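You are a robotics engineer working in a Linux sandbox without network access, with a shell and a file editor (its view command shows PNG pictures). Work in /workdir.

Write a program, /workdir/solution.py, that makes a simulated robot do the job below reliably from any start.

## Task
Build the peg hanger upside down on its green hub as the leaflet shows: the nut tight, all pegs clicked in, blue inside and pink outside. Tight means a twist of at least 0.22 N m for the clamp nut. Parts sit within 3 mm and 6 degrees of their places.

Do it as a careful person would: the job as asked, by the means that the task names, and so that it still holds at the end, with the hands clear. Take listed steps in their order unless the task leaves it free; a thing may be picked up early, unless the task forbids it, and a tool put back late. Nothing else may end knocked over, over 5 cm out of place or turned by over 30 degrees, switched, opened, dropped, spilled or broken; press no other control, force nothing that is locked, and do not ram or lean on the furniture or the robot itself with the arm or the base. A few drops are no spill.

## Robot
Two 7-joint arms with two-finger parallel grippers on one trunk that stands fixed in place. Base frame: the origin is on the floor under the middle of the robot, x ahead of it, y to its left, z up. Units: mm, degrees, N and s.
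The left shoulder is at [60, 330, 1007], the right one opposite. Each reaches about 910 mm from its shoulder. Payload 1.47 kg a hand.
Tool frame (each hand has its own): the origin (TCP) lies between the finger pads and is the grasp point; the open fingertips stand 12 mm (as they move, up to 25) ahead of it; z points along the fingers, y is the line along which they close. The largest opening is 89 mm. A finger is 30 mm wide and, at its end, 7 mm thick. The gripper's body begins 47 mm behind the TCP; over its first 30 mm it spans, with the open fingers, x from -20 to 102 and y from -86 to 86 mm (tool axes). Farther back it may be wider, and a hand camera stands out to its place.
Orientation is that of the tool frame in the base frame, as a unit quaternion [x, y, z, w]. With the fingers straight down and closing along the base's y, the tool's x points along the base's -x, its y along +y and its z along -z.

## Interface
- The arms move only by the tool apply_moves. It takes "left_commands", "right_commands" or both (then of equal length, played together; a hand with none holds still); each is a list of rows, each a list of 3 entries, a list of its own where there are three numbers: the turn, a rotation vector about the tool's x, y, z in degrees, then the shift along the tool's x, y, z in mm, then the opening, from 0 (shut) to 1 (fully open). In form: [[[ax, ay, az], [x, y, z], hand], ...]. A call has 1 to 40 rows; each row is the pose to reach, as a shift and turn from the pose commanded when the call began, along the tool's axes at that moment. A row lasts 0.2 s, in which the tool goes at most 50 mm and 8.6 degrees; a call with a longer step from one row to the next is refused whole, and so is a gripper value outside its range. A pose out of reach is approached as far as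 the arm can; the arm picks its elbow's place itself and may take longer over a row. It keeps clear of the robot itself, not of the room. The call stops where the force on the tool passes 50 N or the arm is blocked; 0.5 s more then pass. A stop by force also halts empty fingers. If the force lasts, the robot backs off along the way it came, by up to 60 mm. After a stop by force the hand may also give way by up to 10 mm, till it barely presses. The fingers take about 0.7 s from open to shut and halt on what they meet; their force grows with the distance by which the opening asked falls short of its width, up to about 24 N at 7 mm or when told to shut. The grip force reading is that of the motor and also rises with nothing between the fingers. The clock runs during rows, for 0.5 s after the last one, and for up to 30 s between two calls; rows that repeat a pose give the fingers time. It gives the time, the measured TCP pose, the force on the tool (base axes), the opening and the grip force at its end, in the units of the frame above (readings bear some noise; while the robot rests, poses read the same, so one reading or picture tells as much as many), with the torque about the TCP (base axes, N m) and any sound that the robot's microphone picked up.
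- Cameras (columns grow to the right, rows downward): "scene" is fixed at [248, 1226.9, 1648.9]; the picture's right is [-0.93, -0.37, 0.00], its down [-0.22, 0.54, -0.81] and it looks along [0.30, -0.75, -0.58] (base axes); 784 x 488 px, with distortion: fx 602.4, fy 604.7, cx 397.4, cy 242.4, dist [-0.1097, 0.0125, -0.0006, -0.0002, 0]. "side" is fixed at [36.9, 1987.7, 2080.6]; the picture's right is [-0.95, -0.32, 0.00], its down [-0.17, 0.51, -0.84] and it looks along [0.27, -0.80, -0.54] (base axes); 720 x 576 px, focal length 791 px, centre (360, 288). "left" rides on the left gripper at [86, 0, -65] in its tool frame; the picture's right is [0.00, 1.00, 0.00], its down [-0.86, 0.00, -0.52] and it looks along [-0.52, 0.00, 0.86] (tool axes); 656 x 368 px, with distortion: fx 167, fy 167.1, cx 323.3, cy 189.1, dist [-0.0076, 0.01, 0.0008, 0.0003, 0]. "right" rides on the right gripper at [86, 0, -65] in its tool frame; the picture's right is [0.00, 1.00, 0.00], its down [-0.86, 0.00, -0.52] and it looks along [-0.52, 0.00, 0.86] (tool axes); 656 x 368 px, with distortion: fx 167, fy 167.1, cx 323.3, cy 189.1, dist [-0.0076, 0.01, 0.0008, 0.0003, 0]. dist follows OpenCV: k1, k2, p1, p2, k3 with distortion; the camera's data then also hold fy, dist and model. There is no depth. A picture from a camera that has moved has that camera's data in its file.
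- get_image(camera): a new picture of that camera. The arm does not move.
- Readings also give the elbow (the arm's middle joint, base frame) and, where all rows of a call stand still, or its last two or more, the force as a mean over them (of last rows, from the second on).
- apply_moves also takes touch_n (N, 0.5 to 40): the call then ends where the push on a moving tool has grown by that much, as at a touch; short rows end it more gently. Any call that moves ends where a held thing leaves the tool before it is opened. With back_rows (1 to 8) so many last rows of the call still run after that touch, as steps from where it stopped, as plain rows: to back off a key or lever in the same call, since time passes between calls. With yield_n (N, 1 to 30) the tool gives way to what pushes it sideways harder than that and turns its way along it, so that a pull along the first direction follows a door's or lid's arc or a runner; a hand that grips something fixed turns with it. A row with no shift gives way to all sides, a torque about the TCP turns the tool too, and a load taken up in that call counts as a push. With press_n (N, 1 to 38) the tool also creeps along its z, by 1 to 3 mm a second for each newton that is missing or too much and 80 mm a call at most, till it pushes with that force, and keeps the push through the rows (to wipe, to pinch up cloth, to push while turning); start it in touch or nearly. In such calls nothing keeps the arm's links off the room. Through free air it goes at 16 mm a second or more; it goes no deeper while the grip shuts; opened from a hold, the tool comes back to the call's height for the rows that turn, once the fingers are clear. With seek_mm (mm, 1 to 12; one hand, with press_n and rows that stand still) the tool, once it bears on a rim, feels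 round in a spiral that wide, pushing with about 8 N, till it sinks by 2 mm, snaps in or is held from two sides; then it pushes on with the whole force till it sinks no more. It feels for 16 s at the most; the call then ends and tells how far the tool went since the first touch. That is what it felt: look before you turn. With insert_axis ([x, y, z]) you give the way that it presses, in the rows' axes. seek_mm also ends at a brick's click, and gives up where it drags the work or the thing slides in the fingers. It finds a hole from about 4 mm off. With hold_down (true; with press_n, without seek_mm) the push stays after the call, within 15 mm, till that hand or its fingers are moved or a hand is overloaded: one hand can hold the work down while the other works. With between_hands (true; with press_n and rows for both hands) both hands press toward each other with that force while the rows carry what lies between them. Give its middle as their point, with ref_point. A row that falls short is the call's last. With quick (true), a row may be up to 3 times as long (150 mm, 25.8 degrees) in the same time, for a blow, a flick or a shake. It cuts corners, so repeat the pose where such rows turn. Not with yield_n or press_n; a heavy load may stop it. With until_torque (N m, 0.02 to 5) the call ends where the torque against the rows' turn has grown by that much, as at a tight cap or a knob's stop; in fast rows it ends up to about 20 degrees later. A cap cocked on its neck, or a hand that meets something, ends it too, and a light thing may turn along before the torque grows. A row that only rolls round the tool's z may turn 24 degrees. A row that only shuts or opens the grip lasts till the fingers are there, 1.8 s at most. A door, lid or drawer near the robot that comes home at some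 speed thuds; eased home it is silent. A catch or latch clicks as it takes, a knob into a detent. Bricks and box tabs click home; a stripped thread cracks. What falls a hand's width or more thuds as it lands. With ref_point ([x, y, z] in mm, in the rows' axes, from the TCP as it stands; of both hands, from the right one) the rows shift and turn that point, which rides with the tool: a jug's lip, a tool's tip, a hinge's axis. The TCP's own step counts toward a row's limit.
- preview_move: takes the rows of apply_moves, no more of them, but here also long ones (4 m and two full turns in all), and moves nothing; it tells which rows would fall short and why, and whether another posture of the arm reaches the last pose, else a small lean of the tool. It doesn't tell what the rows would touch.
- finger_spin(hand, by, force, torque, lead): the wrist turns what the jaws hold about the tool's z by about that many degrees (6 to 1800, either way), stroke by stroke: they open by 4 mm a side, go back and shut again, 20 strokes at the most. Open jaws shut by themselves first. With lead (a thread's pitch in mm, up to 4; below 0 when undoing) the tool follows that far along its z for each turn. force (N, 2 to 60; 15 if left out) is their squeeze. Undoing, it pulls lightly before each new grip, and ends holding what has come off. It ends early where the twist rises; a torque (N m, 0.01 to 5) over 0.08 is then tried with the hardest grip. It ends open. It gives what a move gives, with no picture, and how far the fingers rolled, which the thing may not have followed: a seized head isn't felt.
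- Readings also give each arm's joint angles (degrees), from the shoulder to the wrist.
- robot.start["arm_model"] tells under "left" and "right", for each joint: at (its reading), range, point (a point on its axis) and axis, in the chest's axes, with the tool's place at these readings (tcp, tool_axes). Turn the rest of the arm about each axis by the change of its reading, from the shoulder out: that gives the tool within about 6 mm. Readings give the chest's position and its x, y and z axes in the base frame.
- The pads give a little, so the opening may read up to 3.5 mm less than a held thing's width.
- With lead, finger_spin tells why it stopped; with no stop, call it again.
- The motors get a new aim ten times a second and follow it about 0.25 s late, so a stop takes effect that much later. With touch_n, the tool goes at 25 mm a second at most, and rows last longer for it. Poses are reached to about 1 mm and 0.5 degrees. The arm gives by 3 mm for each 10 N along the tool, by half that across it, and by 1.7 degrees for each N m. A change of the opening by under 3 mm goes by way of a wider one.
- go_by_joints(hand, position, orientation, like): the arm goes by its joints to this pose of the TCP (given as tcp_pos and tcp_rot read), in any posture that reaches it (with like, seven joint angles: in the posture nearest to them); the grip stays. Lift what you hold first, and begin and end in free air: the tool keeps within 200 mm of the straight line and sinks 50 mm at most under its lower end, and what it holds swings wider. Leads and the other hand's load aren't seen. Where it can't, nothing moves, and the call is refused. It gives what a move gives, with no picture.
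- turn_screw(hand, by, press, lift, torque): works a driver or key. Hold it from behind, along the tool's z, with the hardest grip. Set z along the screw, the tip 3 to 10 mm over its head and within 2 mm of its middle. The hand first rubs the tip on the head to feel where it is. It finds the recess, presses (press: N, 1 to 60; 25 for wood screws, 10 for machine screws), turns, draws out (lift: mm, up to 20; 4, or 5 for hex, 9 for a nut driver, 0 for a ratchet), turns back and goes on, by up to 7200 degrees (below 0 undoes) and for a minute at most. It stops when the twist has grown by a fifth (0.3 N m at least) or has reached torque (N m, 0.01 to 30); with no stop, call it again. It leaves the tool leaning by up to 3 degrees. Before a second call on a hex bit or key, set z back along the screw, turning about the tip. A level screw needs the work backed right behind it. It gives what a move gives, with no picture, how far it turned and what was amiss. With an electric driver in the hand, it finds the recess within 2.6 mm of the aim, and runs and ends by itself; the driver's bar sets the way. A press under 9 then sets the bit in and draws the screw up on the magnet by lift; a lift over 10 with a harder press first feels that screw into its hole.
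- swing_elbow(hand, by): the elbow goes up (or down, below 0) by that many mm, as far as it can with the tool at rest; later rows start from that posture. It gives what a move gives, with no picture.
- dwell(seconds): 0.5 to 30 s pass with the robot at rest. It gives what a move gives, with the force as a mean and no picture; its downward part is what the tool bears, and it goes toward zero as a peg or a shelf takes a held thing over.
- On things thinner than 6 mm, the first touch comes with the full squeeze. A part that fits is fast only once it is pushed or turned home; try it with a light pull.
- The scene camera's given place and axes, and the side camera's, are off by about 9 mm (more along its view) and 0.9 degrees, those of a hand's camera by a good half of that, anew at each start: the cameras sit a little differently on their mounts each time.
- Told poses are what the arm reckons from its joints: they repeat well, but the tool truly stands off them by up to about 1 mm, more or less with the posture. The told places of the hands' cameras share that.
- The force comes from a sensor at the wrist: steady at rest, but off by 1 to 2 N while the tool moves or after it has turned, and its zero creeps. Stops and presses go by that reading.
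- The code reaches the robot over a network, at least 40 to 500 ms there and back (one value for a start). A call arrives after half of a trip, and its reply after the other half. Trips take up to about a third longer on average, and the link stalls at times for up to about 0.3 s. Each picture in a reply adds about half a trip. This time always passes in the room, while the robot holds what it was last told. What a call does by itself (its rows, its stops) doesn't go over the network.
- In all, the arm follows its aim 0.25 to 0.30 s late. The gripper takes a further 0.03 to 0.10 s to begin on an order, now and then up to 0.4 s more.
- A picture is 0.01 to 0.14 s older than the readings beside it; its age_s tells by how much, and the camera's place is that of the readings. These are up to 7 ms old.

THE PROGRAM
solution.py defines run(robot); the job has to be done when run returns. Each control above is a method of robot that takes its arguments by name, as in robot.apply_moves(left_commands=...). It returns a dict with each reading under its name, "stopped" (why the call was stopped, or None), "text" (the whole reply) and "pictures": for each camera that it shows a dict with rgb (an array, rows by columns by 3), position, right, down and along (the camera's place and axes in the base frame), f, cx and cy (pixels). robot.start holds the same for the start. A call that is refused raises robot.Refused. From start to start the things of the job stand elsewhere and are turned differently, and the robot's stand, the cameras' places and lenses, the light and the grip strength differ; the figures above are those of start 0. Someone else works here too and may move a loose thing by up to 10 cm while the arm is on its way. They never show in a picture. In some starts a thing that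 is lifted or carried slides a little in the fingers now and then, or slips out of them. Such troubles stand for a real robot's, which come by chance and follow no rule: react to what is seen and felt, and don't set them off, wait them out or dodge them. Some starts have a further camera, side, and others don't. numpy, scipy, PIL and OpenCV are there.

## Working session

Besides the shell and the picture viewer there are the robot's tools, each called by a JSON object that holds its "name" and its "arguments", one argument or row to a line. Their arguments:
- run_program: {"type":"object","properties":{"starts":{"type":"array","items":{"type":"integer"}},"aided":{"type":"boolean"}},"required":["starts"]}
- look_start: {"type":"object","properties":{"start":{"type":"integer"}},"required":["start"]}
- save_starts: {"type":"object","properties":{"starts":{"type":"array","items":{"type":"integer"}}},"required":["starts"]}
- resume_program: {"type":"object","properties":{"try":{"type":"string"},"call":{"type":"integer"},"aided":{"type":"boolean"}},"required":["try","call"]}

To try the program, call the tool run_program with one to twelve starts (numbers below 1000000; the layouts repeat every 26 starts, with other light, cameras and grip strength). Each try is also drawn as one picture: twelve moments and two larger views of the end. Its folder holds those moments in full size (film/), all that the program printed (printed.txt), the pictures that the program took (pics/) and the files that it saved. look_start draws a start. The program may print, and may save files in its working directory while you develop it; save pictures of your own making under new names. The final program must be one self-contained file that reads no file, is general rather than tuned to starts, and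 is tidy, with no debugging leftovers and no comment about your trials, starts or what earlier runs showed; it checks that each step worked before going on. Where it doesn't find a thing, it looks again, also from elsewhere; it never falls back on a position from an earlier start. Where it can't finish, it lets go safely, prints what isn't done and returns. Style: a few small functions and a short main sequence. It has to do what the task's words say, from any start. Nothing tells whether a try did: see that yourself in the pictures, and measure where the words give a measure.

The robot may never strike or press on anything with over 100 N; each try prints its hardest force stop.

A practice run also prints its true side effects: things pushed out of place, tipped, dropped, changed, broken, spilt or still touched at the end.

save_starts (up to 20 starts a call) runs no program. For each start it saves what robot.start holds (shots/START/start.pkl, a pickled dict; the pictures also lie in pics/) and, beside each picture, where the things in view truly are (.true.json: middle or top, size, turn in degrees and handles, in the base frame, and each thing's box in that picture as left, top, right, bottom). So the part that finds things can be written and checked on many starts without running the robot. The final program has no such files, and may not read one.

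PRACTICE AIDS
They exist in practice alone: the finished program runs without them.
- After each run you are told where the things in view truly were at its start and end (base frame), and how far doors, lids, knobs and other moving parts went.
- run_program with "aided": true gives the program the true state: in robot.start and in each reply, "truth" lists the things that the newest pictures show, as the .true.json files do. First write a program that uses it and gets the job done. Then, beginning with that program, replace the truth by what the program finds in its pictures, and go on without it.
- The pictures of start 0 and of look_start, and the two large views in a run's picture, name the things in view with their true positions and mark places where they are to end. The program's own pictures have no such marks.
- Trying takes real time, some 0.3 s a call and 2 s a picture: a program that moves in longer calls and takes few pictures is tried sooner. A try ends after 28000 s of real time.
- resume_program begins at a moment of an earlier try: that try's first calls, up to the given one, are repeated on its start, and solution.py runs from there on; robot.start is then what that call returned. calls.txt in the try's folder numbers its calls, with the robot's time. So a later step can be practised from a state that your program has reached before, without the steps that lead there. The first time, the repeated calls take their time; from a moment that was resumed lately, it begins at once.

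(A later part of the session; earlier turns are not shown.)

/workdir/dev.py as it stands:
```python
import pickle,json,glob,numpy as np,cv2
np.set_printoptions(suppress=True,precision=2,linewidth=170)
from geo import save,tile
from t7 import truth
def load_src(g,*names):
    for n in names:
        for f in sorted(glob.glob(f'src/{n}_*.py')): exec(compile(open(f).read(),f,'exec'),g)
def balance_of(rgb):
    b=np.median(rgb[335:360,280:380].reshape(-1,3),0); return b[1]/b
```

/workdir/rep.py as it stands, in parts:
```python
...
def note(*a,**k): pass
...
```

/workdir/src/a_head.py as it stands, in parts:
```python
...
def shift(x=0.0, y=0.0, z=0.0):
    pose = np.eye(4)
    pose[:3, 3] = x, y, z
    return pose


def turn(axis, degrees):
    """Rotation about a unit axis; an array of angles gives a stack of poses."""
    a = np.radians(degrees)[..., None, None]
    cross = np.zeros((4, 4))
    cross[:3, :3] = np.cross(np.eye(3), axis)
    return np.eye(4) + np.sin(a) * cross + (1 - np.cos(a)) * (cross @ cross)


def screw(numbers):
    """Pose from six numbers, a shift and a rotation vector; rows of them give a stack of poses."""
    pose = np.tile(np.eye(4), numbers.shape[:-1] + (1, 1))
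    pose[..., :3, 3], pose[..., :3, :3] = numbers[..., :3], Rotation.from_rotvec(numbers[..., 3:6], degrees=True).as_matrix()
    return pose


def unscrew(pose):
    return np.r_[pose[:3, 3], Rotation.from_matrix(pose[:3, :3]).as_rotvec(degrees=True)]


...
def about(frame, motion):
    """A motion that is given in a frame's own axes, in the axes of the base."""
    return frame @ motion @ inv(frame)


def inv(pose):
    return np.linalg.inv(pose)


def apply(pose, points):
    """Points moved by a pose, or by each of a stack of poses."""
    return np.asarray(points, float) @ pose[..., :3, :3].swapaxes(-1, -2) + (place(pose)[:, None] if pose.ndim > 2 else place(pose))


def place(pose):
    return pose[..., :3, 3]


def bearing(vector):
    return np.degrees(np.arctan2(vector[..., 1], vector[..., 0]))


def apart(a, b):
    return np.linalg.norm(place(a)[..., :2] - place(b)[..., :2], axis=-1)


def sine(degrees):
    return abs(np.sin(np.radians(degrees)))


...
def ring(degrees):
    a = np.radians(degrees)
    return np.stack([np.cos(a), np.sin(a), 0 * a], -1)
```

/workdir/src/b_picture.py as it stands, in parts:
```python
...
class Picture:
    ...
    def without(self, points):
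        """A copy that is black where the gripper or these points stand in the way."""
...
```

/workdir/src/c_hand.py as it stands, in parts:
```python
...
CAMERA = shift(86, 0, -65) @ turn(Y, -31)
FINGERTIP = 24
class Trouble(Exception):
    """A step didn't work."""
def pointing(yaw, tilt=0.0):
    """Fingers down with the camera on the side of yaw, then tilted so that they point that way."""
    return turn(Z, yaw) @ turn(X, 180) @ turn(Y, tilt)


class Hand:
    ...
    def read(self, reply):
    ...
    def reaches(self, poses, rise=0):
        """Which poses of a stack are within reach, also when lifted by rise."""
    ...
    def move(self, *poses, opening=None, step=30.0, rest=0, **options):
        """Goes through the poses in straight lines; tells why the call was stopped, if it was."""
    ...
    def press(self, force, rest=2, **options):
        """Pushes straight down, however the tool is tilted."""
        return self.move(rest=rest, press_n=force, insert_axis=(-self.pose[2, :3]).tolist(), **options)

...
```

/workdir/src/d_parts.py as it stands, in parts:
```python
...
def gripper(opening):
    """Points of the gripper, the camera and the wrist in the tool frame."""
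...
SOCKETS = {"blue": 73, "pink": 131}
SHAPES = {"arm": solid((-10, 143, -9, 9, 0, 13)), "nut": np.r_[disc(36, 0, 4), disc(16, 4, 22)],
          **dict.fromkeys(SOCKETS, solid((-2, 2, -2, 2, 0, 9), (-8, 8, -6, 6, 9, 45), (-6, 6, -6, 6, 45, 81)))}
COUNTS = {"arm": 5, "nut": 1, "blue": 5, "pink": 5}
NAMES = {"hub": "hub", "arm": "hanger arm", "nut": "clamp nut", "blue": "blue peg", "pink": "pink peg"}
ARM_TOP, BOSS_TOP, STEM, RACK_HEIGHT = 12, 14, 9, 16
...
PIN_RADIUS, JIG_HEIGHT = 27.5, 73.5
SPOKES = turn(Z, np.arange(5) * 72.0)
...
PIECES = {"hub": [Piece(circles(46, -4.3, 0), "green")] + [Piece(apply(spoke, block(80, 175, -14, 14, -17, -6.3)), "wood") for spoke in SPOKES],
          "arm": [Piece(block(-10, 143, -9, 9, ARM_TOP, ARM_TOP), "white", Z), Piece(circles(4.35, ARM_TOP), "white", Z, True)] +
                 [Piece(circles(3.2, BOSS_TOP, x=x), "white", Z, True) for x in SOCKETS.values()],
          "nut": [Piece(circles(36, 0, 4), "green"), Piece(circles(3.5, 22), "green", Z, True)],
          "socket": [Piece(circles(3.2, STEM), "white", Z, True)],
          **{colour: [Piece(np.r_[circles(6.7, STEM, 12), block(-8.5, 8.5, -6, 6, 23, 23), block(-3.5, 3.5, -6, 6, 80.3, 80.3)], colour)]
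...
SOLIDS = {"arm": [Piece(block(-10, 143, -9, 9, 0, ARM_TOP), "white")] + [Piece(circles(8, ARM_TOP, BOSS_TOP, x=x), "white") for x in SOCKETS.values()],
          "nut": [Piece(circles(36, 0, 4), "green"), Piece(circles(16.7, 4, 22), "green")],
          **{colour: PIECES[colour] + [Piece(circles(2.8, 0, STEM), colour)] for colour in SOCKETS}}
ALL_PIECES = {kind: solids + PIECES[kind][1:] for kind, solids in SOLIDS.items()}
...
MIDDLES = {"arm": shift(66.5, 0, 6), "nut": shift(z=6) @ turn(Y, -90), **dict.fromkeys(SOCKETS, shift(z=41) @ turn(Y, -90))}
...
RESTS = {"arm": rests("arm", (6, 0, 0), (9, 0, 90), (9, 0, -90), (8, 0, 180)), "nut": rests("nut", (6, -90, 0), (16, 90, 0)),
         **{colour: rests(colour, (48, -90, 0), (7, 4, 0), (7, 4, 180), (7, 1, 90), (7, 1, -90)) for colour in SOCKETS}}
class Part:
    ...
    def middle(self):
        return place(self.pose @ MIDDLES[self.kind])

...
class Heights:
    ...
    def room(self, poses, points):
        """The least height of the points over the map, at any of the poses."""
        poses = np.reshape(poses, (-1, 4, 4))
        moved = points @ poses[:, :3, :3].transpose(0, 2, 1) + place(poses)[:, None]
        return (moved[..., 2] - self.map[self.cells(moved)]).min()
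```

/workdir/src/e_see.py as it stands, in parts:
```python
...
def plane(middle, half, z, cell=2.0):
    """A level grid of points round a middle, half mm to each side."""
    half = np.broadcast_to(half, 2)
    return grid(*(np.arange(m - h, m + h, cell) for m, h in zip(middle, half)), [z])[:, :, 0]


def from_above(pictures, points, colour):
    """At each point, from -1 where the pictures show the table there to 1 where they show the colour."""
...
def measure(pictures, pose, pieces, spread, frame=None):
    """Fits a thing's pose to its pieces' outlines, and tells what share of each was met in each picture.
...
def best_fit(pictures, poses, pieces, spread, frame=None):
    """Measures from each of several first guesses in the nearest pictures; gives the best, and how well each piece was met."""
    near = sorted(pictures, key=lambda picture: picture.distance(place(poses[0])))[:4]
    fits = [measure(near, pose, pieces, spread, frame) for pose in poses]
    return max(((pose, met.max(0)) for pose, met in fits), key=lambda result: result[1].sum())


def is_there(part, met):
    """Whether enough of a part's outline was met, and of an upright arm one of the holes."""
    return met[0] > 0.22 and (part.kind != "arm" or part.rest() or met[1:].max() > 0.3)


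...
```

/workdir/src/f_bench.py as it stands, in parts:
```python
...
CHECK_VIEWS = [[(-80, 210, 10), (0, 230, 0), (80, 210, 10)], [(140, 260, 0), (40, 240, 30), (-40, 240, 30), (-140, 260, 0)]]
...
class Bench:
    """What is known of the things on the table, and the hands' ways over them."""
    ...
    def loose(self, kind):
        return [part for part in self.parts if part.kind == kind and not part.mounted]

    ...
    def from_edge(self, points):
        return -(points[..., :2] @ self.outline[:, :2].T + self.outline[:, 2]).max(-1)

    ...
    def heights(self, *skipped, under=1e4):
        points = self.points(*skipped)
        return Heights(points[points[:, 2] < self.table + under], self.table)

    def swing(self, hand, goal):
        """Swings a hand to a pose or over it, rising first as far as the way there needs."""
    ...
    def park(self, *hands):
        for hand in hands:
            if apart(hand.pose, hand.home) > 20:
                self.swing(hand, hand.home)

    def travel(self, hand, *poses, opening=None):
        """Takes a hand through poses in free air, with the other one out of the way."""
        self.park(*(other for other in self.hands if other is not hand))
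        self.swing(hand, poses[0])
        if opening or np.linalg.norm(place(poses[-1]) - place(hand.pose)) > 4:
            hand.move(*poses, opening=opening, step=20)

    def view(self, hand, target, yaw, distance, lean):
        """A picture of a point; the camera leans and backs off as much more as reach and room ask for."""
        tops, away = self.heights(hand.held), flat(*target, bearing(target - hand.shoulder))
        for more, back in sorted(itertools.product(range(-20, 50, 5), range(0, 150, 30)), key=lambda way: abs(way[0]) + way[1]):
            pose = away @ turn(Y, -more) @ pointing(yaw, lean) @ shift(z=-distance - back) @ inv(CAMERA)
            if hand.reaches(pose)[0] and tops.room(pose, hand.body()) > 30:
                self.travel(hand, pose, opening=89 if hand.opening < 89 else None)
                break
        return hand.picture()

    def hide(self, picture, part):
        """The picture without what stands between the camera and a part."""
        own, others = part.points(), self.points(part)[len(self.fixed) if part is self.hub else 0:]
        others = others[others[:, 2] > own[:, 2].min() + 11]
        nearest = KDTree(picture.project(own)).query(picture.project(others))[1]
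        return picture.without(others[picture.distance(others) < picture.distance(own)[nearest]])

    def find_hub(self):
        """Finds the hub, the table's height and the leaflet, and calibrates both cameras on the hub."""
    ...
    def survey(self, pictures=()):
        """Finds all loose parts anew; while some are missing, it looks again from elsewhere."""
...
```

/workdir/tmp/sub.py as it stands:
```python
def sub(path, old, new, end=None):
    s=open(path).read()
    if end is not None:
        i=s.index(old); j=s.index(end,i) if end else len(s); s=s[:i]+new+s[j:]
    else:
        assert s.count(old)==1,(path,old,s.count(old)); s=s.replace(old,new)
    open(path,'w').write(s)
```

```bash
cd /workdir && PYTHONPATH=tmp python - <<'E'
from sub import sub
sub('src/f_bench.py','opening=89 if hand.opening < 89 else None','opening=None if hand.held or hand.opening == 89 else 89')
E
cat > src/g_plan.py <<'E'


# ---------------------------------------------------------------- planning

class Hold:
    """How a part is held that rests in a certain way.

    A grip is a cost and a frame on the part that lies back mm ahead of the TCP. A slant is a cost, a swivel,
    a roll and an opening: the hand comes down turned by so much, and the closing fingers turn the part into
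    the grip. The hand takes a last look from hover mm over a pick, and goes straight for clear mm over a goal.
    """

    def __init__(self, rest, grips, slants, width, spread, back=FINGERTIP, hover=28, clear=25):
        self.costs, self.frames = (np.array(column) for column in zip(*sorted(grips, key=lambda grip: grip[0])))
        self.grips, self.slants, self.back, self.rest = self.frames @ shift(z=-back), sorted(slants), back, rest
        self.width, self.opening, self.hover, self.clear, self.spread = width, self.slants[0][3], hover, clear, spread

    def up(self, pose):
        return pose[:3, :3] @ self.rest[2, :3]

    def picks(self, pose, swivel, roll, opening):
        frames = pose @ self.frames
        frames[:, :3, :3] = turn(self.up(pose), swivel)[:3, :3] @ frames[:, :3, :3]
        return shift(*self.up(pose) * (opening / 2 + 4) * sine(roll)) @ frames @ turn(X, roll) @ shift(z=-self.back)


def both_ways(*angles):
    return sorted({sign * angle for angle in angles for sign in (1, -1)})


def lengthwise(rest, stations, width):
    """The hold of a long part that lies on the table; stations are costs and places along it, from its middle."""
    grips = [(cost + abs(tilt) / 8 + 2 * (side == 0), inv(rest) @ shift(x, 0, 2.5 + 15 * sine(tilt)) @ pointing(side, tilt))
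             for cost, x in stations for side in (0, 180) for tilt in both_ways(0, 12, 24, 36) + [48, 58]]
    slants = [(abs(swivel) / 4 + abs(roll) / 2, swivel, roll, {0: 28, 15: 36, 30: 48, 45: 64}[abs(swivel)])
              for swivel in both_ways(0, 15, 30, 45) for roll in both_ways(0, 5, 10)]
    return Hold(rest, grips, slants, width, (4, 3, 0, 0, 0, 2))


def nut_hold(rest, height, width):
    grips = [(tilt / 4, inv(rest) @ shift(z=height + 15 * sine(tilt)) @ pointing(0, tilt)) for tilt in range(0, 51, 10)]
    slants = [(abs(swivel) / 90, swivel, 0, width + 13) for swivel in range(-180, 180, 15)]
    return Hold(rest, grips, slants, width, (4, 4, 0, 0, 0, 0), hover=32, clear=17)


def peg_holds(upright, *others):
    grips = [(abs(z - 54) / 5 + abs(tilt) / 8, shift(z=z) @ pointing(side, tilt))
             for z in (47, 54, 62, 72) for side in (0, 180) for tilt in both_ways(0, 8, 16, 24, 32) + [40, 48]]
    slants = [(abs(swivel) / 4, swivel, 0, 26 + abs(swivel) // 5) for swivel in both_ways(0, 15, 30)]
    stations = [(0, -22), (1, -14), (5, -29), (30, -2), (30, 12), (30, 26), (32, 38)]
    return [Hold(upright, grips, slants, 12, (0.25, 1, 0, 0, 0, 0), back=0, hover=60, clear=55)] + [
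        lengthwise(rest, stations, width) for rest, width in zip(others, (13, 13, 17, 17))]


# One hold for each way of resting. Only an upright one sets a part in its place; from the others it changes hands.
HOLDS = {"arm": [lengthwise(RESTS["arm"][0], [(abs(x - 52) / 20 + max(x - 102, 0) / 4, x - 66.5) for x in range(2, 143, 10)], 18)] +
                [lengthwise(rest, [(abs(abs(x) - 45) / 10, x) for x in range(-65, 66, 10)], width)
                 for rest, width in zip(RESTS["arm"][1:], (13, 13, 18))],
         "nut": [nut_hold(RESTS["nut"][0], 6.5, 33), nut_hold(RESTS["nut"][1], 12, 72)],
         **{colour: peg_holds(*RESTS[colour]) for colour in SOCKETS}}
RISE, HAND_OVER, SET_ASIDE = 80, 20, 40
EXITS = [(np.zeros(2), 0)] + [(way * ring(heading)[:2], yaw) for yaw in (0, 25, -25, 50, -50)
                              for way in range(20, 121, 20) for heading in range(0, 360, 30)]

# A goal is a place on a host part: its pose in the host's frame, and the (cost, yaw) turns that it allows.
Goal = namedtuple("Goal", "host offset turns")
Pick = namedtuple("Pick", "cost hand part hold grip opening route")


def way_out(hand, part, lifted, grip, body, tops, floor):
    """The hand's route from just over a pick to free air; a part that lies under the jig is drawn out sideways."""
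    shape, tip = SHAPES[part.kind][::3], shift(*apply(lifted, FINGERTIP * Z))
    for way, yaw in EXITS:
        out = shift(*way) @ about(tip, turn(Z, yaw)) @ lifted
        if tops.room(out @ inv(grip), shape) > 0:
            line = lifted @ screw(np.linspace(0, unscrew(inv(lifted) @ out), 14))
            if not way.any() or (floor.room(line[3:] @ inv(grip), shape) > 0 and all(tops.room(pose, body) > 1.5 for pose in line[::-1])
                                 and hand.reaches(line, RISE - 15).all()):
                return [lifted, out, shift(z=RISE - 15) @ out]


def pick_options(bench, part, skipped=None):
    """The cheapest way to take a part up, for each hand and grip that has one."""
    hold, tops, floor, found = HOLDS[part.kind][part.rest()], bench.heights(part, skipped), bench.heights(part, skipped, under=45), {}
    up = hold.up(part.pose)
    descent = np.array([shift(*up * way) for way in np.linspace(0, hold.hover, 1 if up[2] > 0.999 else 4)])
    for hand, (cost, swivel, roll, opening) in itertools.product(bench.hands, hold.slants):
        todo = np.array([i for i in range(len(hold.grips)) if (hand, i) not in found], int)
        if len(hold.grips) - len(todo) > 40:
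            continue
        picks = hold.picks(part.pose, swivel, roll, opening)
        for i in todo[hand.reaches(picks[todo], RISE)]:
            if tops.room(descent @ picks[i], gripper(opening)) < 1:
                continue
            if swivel and part.kind == "arm":
                swept = about(shift(*place(part.pose @ hold.frames[i])), turn(up, np.linspace(0, swivel, 7))) @ part.pose
                if floor.room(swept, SHAPES["arm"]) < -1:
                    continue
            route = way_out(hand, part, shift(*15 * up) @ picks[i], hold.grips[i], gripper(opening), tops, floor)
            if route:
                found[hand, i] = Pick(cost + hold.costs[i], hand, part, hold, hold.grips[i], opening, np.array([picks[i], *route]))
    return found


def place_options(bench, name, goal, skipped=None):
    """The cheapest turn of a goal, as (cost, offset), for each hand and grip that can put a part there."""
    hold, tops, found = HOLDS[name][0], bench.heights(skipped), {}
    usable = np.arange(1 if name == "nut" else len(hold.grips))
    for hand, (cost, yaw) in itertools.product(bench.hands, sorted(goal.turns)):
        todo = np.array([i for i in usable if (hand, i) not in found], int)
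        tools = goal.host.pose @ goal.offset @ turn(Z, yaw) @ hold.grips
        for i in todo[hand.reaches(tools[todo], hold.clear)]:
            if tops.room(tools[i], gripper(hold.opening)) > -2:
                found[hand, i] = cost, goal.offset @ turn(Z, yaw)
    return found


def cheapest(picks, places):
    """The cheapest (cost, pick, offset) that takes a part to a goal; offset is None if it has to be set aside first."""
    ways, takers = [(pick.cost + SET_ASIDE, pick, None) for pick in picks.values()], {hand: way for (hand, _), way in places.items()}
    for key, pick in picks.items():
        if pick.part.rest():
            ways += [(pick.cost + HAND_OVER, pick, way[1]) for hand, way in takers.items() if hand is not pick.hand and pick.cost < 30]
        elif key in places:
            ways.append((pick.cost + places[key][0], pick, places[key][1]))
    return min(ways, key=lambda way: way[0], default=(1000, None, None))


def next_move(bench, name, goals):
    """Shares the goals out among the loose parts, and gives the pick, the goal and the offset to begin with."""
    parts = bench.loose(name)
    places = [place_options(bench, name, goal) for goal in goals]
    ways = [[cheapest(picks, options) for options in places] for picks in (pick_options(bench, part) for part in parts)]
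    costs = np.reshape([[way[0] for way in row] for row in ways], (len(parts), len(goals)))
    pairs = [(i, j) for i, j in zip(*linear_sum_assignment(costs ** 1.5)) if ways[i][j][1]]
    if not pairs:
        raise Trouble(f"no {NAMES[name]} is found within reach")
    i, j = min(pairs, key=lambda pair: apart(parts[pair[0]].pose @ MIDDLES[name], bench.hub.pose) if name == "arm" else -costs[pair])
    return ways[i][j][1], goals[j], ways[i][j][2]


def resting_places(bench, hand):
    """Stacks of poses at which the held part could rest: empty holes of the rack for an upright peg, else the table."""
    if hand.hold is HOLDS[hand.held.kind][0] and hand.held.kind in SOCKETS:
        return [hole @ turn(Z, both_ways(0, 30, 150) + [180]) for hole in bench.holes
                if all(apart(hole, part.pose) > 10 for part in bench.parts if part is not hand.held)]
    spots = plane(place(bench.hub.pose)[:2], (200, 500), bench.table, 40).reshape(-1, 3)
    spots = spots[bench.from_edge(spots) > np.ptp(SHAPES[hand.held.kind], axis=0).max() / 2 + 30]
    return [shift(*spot) @ turn(Z, np.arange(0, 360, 20)) @ hand.hold.rest
            for spot in sorted(spots, key=lambda spot: spot[0] + 0.5 * abs(spot[1] - hand.pose[1, 3] / 2))]


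def free_spot(bench, hand, goals):
    """A pose at which the held part can be put down, and best be taken on to one of the goals."""
    part, tops = hand.held, bench.heights(hand.held)
    margin, lift = (20, 2) if hand.hold.back else (0, STEM + 1)
    around = np.array([shift(*margin * ring(heading)[:2], lift) for heading in range(0, 360, 60)])
    places, found = [place_options(bench, part.kind, goal, part) for goal in goals], []
    for poses in resting_places(bench, hand):
        for pose in poses[hand.reaches(poses @ hand.grip, RISE)]:
            if (tops.room(around @ pose, SHAPES[part.kind]) > 0
                    and tops.room(shift(z=1 - lift) @ around @ pose @ hand.grip, gripper(hand.hold.opening)) > 0):
                picks = pick_options(bench, Part(part.kind, pose), part)
                found.append((min((cheapest(picks, options)[0] for options in places), default=0), pose))
                break
        if found and (found[-1][0] % HAND_OVER < 5 and found[-1][0] < SET_ASIDE or len(found) > 20):
            break
    return min(found, key=lambda way: way[0], default=(0, None))[1]


def meeting_place(bench, giver, taker, grip):
    """A pose of the held part in free air at which the hands come to it from either side, as much from above as can be."""
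    tops, across = bench.heights(giver.held), np.eye(4)
    across[:3, :3] = Rotation.align_vectors([giver.side * Y], [grip[:3, 2] - giver.grip[:3, 2]])[0].as_matrix()
    turns = turn(Z, [0, 25, -25])[:, None] @ turn(Y, np.arange(0, 360, 20)) @ across @ shift(*-place(grip + giver.grip) / 2)
    turns = sorted(turns.reshape(-1, 4, 4), key=lambda pose: (pose @ (grip + giver.grip))[2, 2].round(1))[:30]
    for z, x, y in itertools.product((120, 200, 270), (430, 500, 570), (0, 120, -120, 240, -240)):
        poses = shift(x, y, bench.table + z) @ turns
        for hand, tool in ((giver, giver.grip), (taker, grip)):
            poses = poses[hand.reaches(poses @ tool) & hand.reaches(poses @ tool @ shift(z=-120))]
        for pose in poses:
            if tops.room(pose @ giver.grip, giver.body()) > 30 and tops.room(pose @ grip, gripper(50)) > 30:
                return pose


def taking_over(bench, giver, goal):
    """The cheapest pick by which the other hand can take the held part on to a goal, and the goal's offset for it."""
    part, hold = giver.held, HOLDS[giver.held.kind][0]
    others, body = KDTree(apply(giver.grip, gripper(round(giver.width) + 12))), gripper(hold.opening)
    places = place_options(bench, part.kind, goal, part)
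    for (taker, i), (_, offset) in sorted(places.items(), key=lambda way: way[1][0] + hold.costs[way[0][1]]):
        descent = np.array([shift(z=way) for way in (0, hold.hover / 2, hold.hover)]) @ hold.grips[i]
        if taker is not giver and all((others.query(apply(tool, body), distance_upper_bound=30)[0] > 4.5 - 0.08 * np.minimum(body[:, 2], 0)).all()
                                      for tool in descent):
            pose = meeting_place(bench, giver, taker, hold.grips[i])
            if pose is not None:
                return Pick(0, taker, part, hold, hold.grips[i], hold.opening, pose @ descent), offset
    raise Trouble(f"the other hand can't take the {part.name} over")
E
cat > src/h_steps.py <<'E'


# ---------------------------------------------------------------- steps

TIGHT, PITCH, HUB_PLAY = 0.3, 1.25, 1.0


def close_on(pick, seen):
    """Comes down on a part that was just seen and shuts the fingers on it; gives the pick's route, moved with the part."""
    hand, part, hold = pick.hand, pick.part, pick.hold
    route, part.pose = seen @ inv(part.pose) @ pick.route, seen
    hand.move(shift(*hold.up(seen) * (hold.hover - 8)) @ route[0], route[0], step=4, touch_n=5)
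    if np.linalg.norm(place(hand.pose) - place(route[0])) > 4:
        raise Trouble("the fingers met something on their way down")
    hand.move(opening=0)
    if abs(hand.width - hold.width) > (6 if part.kind in SOCKETS else 3.5):
        hand.move(opening=min(max(pick.opening, hand.width + 10), 89))
        raise Trouble(f"the fingers didn't get hold of the {part.name}")
    hand.held, hand.hold, hand.grip = part, hold, pick.grip @ screw(unscrew(inv(route[0]) @ hand.pose) * [1, 0, 1, 0, 1, 0])
    return route


def take(bench, pick):
    """Takes a last look at a part, grasps it and lifts it into free air."""
    hand, part, hold = pick.hand, pick.part, pick.hold
    hover = shift(*hold.up(part.pose) * hold.hover) @ pick.route[0]
    bench.travel(hand, shift(z=RISE - hold.hover) @ hover, hover, opening=pick.opening)
    seen, met = best_fit([bench.hide(hand.picture(), part)], [part.pose], (SOLIDS if part.rest() else PIECES)[part.kind],
                         hold.spread, part.pose @ inv(hold.rest))
    note("last look", part.kind, unscrew(inv(part.pose) @ seen), met, part=seen, kind=part.kind)
    if not is_there(part, met):
        raise Trouble(f"the {part.name} isn't where it was")
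    route = close_on(pick, seen)
    if part.kind in SOCKETS and part.rest() and pick.grip[2, 3] < 40:
        # The width tells better than a picture whether a peg lies flat or on its edge.
        hand.hold = min(HOLDS[part.kind][1:], key=lambda other: (abs(other.width - hand.width), other is not hold))
        hand.grip = inv(hand.hold.rest) @ hold.rest @ hand.grip
    if hand.move(*route[1:], step=10):
        raise Trouble(f"the {part.name} caught on something")


def let_go(hand):
    hand.held = None
    hand.move(opening=hand.hold.opening)
    hand.move(shift(z=hand.hold.clear) @ hand.pose, step=15)


def hand_over(bench, giver, goal):
    """Passes the held part to the other hand, which takes it upright; gives that hand and the goal's offset for it."""
    pick, offset = taking_over(bench, giver, goal)
    taker, part, meeting = pick.hand, pick.part, pick.route[0] @ inv(pick.grip)
    bench.travel(giver, meeting @ giver.grip)
    bench.swing(taker, pick.route[-1] @ shift(z=-90))
    taker.move(pick.route[-1] @ shift(z=-90), pick.route[-1], opening=pick.opening, step=15)
    pictures = [hand.picture().without(apply(other.pose, gripper(round(other.width)))) for hand, other in ((giver, taker), (taker, giver))]
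    guesses = [part.pose] + [about(giver.pose @ shift(z=18), turn(axis, dip)) @ part.pose for axis in (X, Y) for dip in (5, -5)]
    seen, met = best_fit(pictures, guesses, ALL_PIECES[part.kind], (2, 2, 2, 3, 3, 3), giver.pose @ shift(z=18))
    note("in air", unscrew(inv(part.pose) @ seen), met, "taker", place(pick.grip), pick.grip[:3, 2], "giver", place(giver.grip), giver.grip[:3, 2], part=seen, kind=part.kind)
    part.pose = meeting
    try:
        close_on(pick, seen)
        giver.held = None
        giver.move(opening=min(giver.width + 12, 89))
    finally:
        free = taker if giver.held else giver
        free.move(free.pose @ shift(z=-120), step=15)
    return taker, offset


def check_grip(bench, hand, picture):
    """Measures anew how an arm that is held upright sits between the pads."""
    part, pads = hand.held, hand.pose @ shift(z=15)
    if hand.hold is HOLDS["arm"][0]:
        guesses = [part.pose @ shift(way) for way in (0, -6, 6)] + list(about(pads, turn(Y, both_ways(5, 10, 15))) @ part.pose)
        seen, met = best_fit([bench.hide(picture, part)], guesses, PIECES["arm"], (3, 1, 1, 0, 1, 1), pads)
        note("in hand", unscrew(inv(pads) @ seen @ inv(part.pose) @ pads), met, part=seen, kind="arm")
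        if met[1:].max() > 0.3:
            hand.grip, part.pose = inv(seen) @ hand.pose, seen
    else:
        note("in hand", part.kind, part=part.pose, kind=part.kind)


def sight(bench, hand, tool, target):
    """The nearest pose over the tool's goal from which the camera sees past the fingers to a target."""
    def lean(points):
        return bearing((points - place(CAMERA))[..., [2, 0]] * [1, -1])

    tops, body = bench.heights(hand.held), hand.body()
    for up, back in sorted(itertools.product((25, 40, 55, 90), range(0, 61, 10)), key=sum):
        poses = np.array([shift(*-way * ring(bearing(tool[:3, 0]))[:2], up) @ tool for way in (back, 0)])
        if (lean(apply(inv(poses[0]), target)) < lean(body[body[:, 2] > -46]).min() - 5
                and hand.reaches(poses).all() and tops.room(poses, body) > 3):
            return poses
    return [shift(z=hand.hold.clear) @ tool] * 2


def aim_at_hub(bench, hand, goal, offset):
    """Brings the held part just over its goal and measures both; gives the tool's pose that would seat it."""
    tool = goal.host.pose @ offset @ hand.grip
    bench.travel(hand, shift(z=hand.hold.clear) @ tool, shift(z=min(hand.hold.clear, 20)) @ tool)
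    picture = hand.picture()
    check_grip(bench, hand, picture)
    hub, met = measure([bench.hide(picture, goal.host)], goal.host.pose, PIECES["hub"], (0.7, 0.7, 0, 0, 0, 0))
    note("host", unscrew(inv(goal.host.pose) @ hub), met)
    return hub @ offset @ hand.grip


def aim_at_socket(bench, hand, goal, offset):
    """Measures a socket from close by and brings the held peg over it; gives the tool's pose that would seat it."""
    socket = goal.host.pose @ goal.offset
    look, above = sight(bench, hand, goal.host.pose @ offset @ hand.grip, apply(socket, STEM * Z))
    bench.travel(hand, look)
    picture = hand.picture()
    check_grip(bench, hand, picture)
    seen, met = best_fit([bench.hide(picture, goal.host)], [socket @ shift(y=way) for way in (0, 3, -3, 6, -6)], PIECES["socket"], (2, 2, 0, 0, 0, 0))
    note("socket", unscrew(inv(socket) @ seen), met, place(look) - place(goal.host.pose @ offset @ hand.grip))
    if met[0] > 0.5:
        goal.host.pose = seen @ inv(goal.offset)
    tool = goal.host.pose @ offset @ hand.grip
    hand.move(above, shift(z=15) @ tool, step=10)
    return tool


def over(hand, tool):
    return hand.pose[2, 3] - tool[2, 3]


def seat_arm(bench, hand, goal, offset):
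    """Lowers the arm's root hole onto its pin."""
    tool = aim_at_hub(bench, hand, goal, offset)
    hand.move(shift(z=14) @ tool, shift(z=-1) @ tool, step=2, touch_n=3)
    if over(hand, tool) > 2.5:
        hand.press(3, seek_mm=3)
    if over(hand, tool) > 2.5:
        return False
    hand.move(tool, step=1)
    return True


def seat_nut(bench, hand, goal, offset):
    """Sets the nut on the stud and screws it down till it is tight."""
    tool = aim_at_hub(bench, hand, goal, offset)
    hand.move(shift(z=14) @ tool, tool, step=2, touch_n=3)
    if over(hand, tool) > 10.5:
        hand.press(3, seek_mm=3)
    if over(hand, tool) > 10.5:
        return False
    nut, hand.held, way, stopped = hand.held, None, over(hand, tool), None
    while way > -8 and not stopped:
        if hand.width > hand.hold.width + 8:
            hand.move(shift(*place(tool) + max(way, 1) * Z - place(hand.pose)) @ hand.pose, opening=hand.width, step=2, touch_n=3)
        reply = hand.robot.finger_spin(hand=hand.name, by=720, force=20, torque=TIGHT, lead=PITCH)
        stopped, way = hand.read(reply), way - PITCH * reply["fingers rolled"] / 360
    if way > 3 or "rose to the torque" not in hand.text:
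        raise Trouble("the nut doesn't come down tight")
    hand.held = nut
    return True


def seat_peg(bench, hand, goal, offset):
    """Pushes the peg into its socket till it clicks."""
    tool, hand.sound = aim_at_socket(bench, hand, goal, offset), None
    hand.move(shift(z=11) @ tool, shift(z=-5) @ tool, step=1, touch_n=5)
    if hand.sound != "snap" and over(hand, tool) > 4:
        hand.press(4, seek_mm=4)
    for force in (7, 12):
        if hand.sound != "snap" and over(hand, tool) < 4:
            hand.press(force, rest=5)
    return hand.sound == "snap"


SEAT = {"arm": seat_arm, "nut": seat_nut, "blue": seat_peg, "pink": seat_peg}


def set_aside(bench, hand, goals=()):
    """Puts the held part down, an upright peg into the rack, where it can be taken with a better grip."""
    part, spot = hand.held, free_spot(bench, hand, goals)
    if spot is None:
        raise Trouble(f"there is no room to put the {part.name} down")
    bench.travel(hand, shift(z=RISE) @ spot @ hand.grip, shift(z=20) @ spot @ hand.grip)
    check_grip(bench, hand, hand.picture())
    tool = spot @ hand.grip
    hand.move(shift(z=13) @ tool, shift(z=-6) @ tool, step=2, touch_n=3)
    if not hand.hold.back and over(hand, tool) > 4:
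        hand.press(3, seek_mm=5)
    part.pose = spot
    let_go(hand)


def sits(bench, part, pictures):
    """Measures a mounted part, which may have turned a little with the hub; tells whether it is in its place."""
    if part.kind == "nut":
        return from_above(pictures, apply(part.pose, place(SPOKES @ shift(28, 0, 4))), "green").mean() > 0.4
    guesses = about(bench.hub.pose, turn(Z, [0, 2.5, -2.5])) @ part.pose
    spread = (1, 1, 1, 0, 0, 1) if part.kind == "arm" else (1, 1, 0, 0, 0, 0)
    seen, met = best_fit([bench.hide(picture, part) for picture in pictures], guesses, PIECES[part.kind], spread)
    note("sits", part.kind, len(pictures), unscrew(inv(part.pose) @ seen), met, part=seen, kind=part.kind)
    if not is_there(part, met) or seen[2, 3] > part.pose[2, 3] + 3.5 or apart(seen, part.pose) > (4 if part.kind == "arm" else 9):
        return False
    part.pose = shift(z=part.pose[2, 3] - seen[2, 3]) @ seen
    return True


def inspect(bench, parts):
    """Looks at mounted parts from several sides; those that aren't in their places count as loose again."""
    for views in CHECK_VIEWS:
        hand = min(bench.hands, key=lambda hand: apart(hand.pose, bench.hub.pose))
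        pictures = [bench.view(hand, place(bench.hub.pose), *view) for view in views]
        parts = [part for part in parts if not sits(bench, part, pictures)]
        if not parts:
            return
    for part in parts:
        part.mounted = False
    raise Trouble(f"a {parts[0].name} isn't in its place")


def deliver(bench, hand, goal, offset):
    """Seats the held part at its goal, lets go and looks whether it sits there; a peg that pops out counts as loose."""
    part, hand.sound = hand.held, None
    for _ in range(3):
        if SEAT[part.kind](bench, hand, goal, offset):
            part.pose = goal.host.pose @ offset
            let_go(hand)
            part.mounted = hand.sound != "pop"
            return sits(bench, part, [hand.picture()]) or inspect(bench, [part])
        hand.move(shift(z=20) @ hand.pose, step=10)
    raise Trouble(f"the {part.name} doesn't go into its place")


def empty_hands(bench):
    for hand in bench.hands:
        if hand.held:
            try:
                set_aside(bench, hand)
            except Trouble as trouble:
                print(f"While putting a part down: {trouble}.")


def move_on(bench, name, goals):
    """Takes one part to one of the goals, or at least to where it is easier to take."""
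    pick, goal, offset = next_move(bench, name, goals)
    note("PLAN", name, pick=pick, goal=None if offset is None else goal.host.pose @ offset)
    hand = pick.hand
    take(bench, pick)
    if offset is None:
        return set_aside(bench, hand, goals)
    if pick.hold is not HOLDS[name][0]:
        hand, offset = hand_over(bench, hand, goal)
    deliver(bench, hand, goal, offset)


def mount(bench, name, goals):
    """Fills all the goals with loose parts of one kind; gives up after some tries in a row that fill none."""
    history = []
    while len(history) < 30:
        mounted = [part for part in bench.parts if part.mounted and part.kind == name]
        vacant = [goal for goal in goals if all(apart(part.pose, goal.host.pose @ goal.offset) > 20 for part in mounted)]
        history.append(len(vacant))
        if history[-7:] == [len(vacant)] * 7:
            break
        try:
            if not vacant:
                return inspect(bench, mounted)
            move_on(bench, name, vacant)
        except Trouble as trouble:
            print(f"Looking again: {trouble}.")
            note("TROUBLE", trouble)
            empty_hands(bench)
            bench.survey()
            note("survey", parts=bench.parts)
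    raise Trouble(f"a {NAMES[name]} couldn't be fitted")


def straighten(bench, goal):
    """Takes an arm that the nut has dragged askew to either end of the hub's play in the jig, which leaves it straight."""
    hold, hub, straight = HOLDS["arm"][0], bench.hub.pose, bench.hub.pose @ goal.offset
    arm = min((part for part in bench.parts if part.kind == "arm"), key=lambda part: apart(part.pose, straight))
    options = place_options(bench, "arm", goal, arm)
    if not options:
        raise Trouble("an arm can't be reached to set it straight")
    hand, i = min(options, key=lambda key: hold.costs[key[1]] + abs(hold.frames[key[1], 0, 3] - 102) / 2)
    tool = straight @ hold.grips[i]
    note("straighten", hand.name, place(hold.frames[i]), tool[:3, 2])
    bench.travel(hand, shift(z=hold.clear) @ tool, opening=44)
    if not hand.move(tool, step=4, touch_n=5):
        hand.move(opening=0)
        hand.move(*about(hub, turn(Z, [HUB_PLAY, -HUB_PLAY, 0])) @ tool, step=1, rest=2)
        arm.pose = straight
    hand.hold = hold
    let_go(hand)


def build(bench):
    bench.survey(bench.find_hub())
    note("survey", unscrew(bench.hub.pose), [hand.mount for hand in bench.hands], parts=bench.parts)
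    pins = [Goal(bench.hub, spoke @ shift(PIN_RADIUS), [(0, 0)]) for spoke in SPOKES]
    mount(bench, "arm", pins)
    arms = [part for part in bench.parts if part.mounted]
    mount(bench, "nut", [Goal(bench.hub, shift(z=ARM_TOP), [(abs(yaw) / 90, yaw) for yaw in range(-180, 180, 15)])])
    for pin in pins:
        straighten(bench, pin)
    inspect(bench, arms)
    turns = [(abs(yaw) / 3, yaw + side) for yaw in both_ways(0, 20, 45, 70) for side in (0, 180)]
    for colour, along in SOCKETS.items():
        mount(bench, colour, [Goal(arm, shift(along, 0, BOSS_TOP - STEM), turns) for arm in arms])


def run(robot):
    bench = Bench(robot)
    try:
        build(bench)
        print("The peg hanger is built.")
    except (Trouble, robot.Refused) as trouble:
        missing = {name: count - sum(part.mounted and part.kind == name for part in bench.parts) for name, count in COUNTS.items()}
        print(f"Stopped: {trouble}. Not fitted:", ", ".join(f"{count} x {NAMES[name]}" for name, count in missing.items() if count))
        empty_hands(bench)
    bench.park(*bench.hands)
E
cat t22.py | head -30
```

```text
# offline dry run of the planner on true layouts
from dev import *
load_src(globals(),'a','b','c','d','e','f','g')
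import time,sys
COL='blue blue pink blue blue blue pink pink pink pink'.split()  # by (x, y): near first, right row first
COL=['blue','blue','pink','pink','blue','blue','blue','pink','pink','pink']
def bench_of(s):
    class R: start=pickle.load(open(f'shots/{s}/start.pkl','rb'))
    R.start.setdefault('stopped',None); R.start.setdefault('text','')
    b=Bench(R); th,h=truth(s); hub=flat(h[0]+.5,h[1],793.5); b.hub,b.table=Part('hub',hub),720.
    for t in th:
        c=t['centre']
        if t['name']=='hanger arm': b.parts.append(Part('arm',flat(c[0],c[1],720,t['yaw'])@shift(-66.5)))
        if t['name']=='clamp nut': b.parts.append(Part('nut',flat(c[0],c[1],720)))
    pg=sorted({tuple(t['centre'][:2]) for t in th if t['name']=='swivel peg'}); rc=place(hub)[:2]-[14.5,315]
    for k,(dx,dy) in enumerate(itertools.product(range(-96,97,48),(-30,30))): b.parts.append(Part(COL[k],flat(rc[0]+dx,rc[1]+dy,727)))
    pad=solid((-32,32,-32,32,0,16))
    b.fixed=np.concatenate([apply(hub,JIG)]+[pad+[*place(p.pose)[:2],720] for p in b.parts if p.kind in SOCKETS])
    x,y=place(hub)[:2]; b.outline=np.float32([[x-220,y-620],[x+450,y-620],[x+450,y+680],[x-220,y+680]])[:,None]
    return b
def goals_of(b,name):
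    if name=='arm': return [Goal(b.hub,k@shift(PIN_RADIUS),[(0,0)]) for k in SPOKES]
    if name=='nut': return [Goal(b.hub,shift(z=12),[(abs(y)/90,y) for y in range(-180,180,15)])]
    return [Goal(p,shift(SOCKETS[name],0,5.5),[(abs(y)/3,y+h) for y in both_ways(0,20,45,70) for h in(0,180)]) for p in b.parts if p.kind=='arm']
def desc(pick):
    k=KINDS[pick.part.kind]; g=pick.grip; f=g@shift(z=k.back); tilt=np.degrees(np.arccos(np.clip(-g[2,2],-1,1)))
    d=unscrew(pick.route[0]@inv(pick.part.pose@g))[3:]; ex=apart(pick.route[1],pick.route[2])
    return f"{pick.hand.name[0]}{f[0 if pick.part.kind=='arm' else 2,3]:.0f}"+(f"t{tilt:.0f}" if tilt>1 else '')+(f"w{d[2]:.0f}" if abs(d[2])>5 and pick.part.kind!='nut' else '')+(f"r{np.hypot(*d[:2]):.0f}" if np.hypot(*d[:2])>1 else '')+(f"x{ex:.0f}" if ex else '')
if __name__=='__main__':
  for s in map(int,sys.argv[1:]):
```

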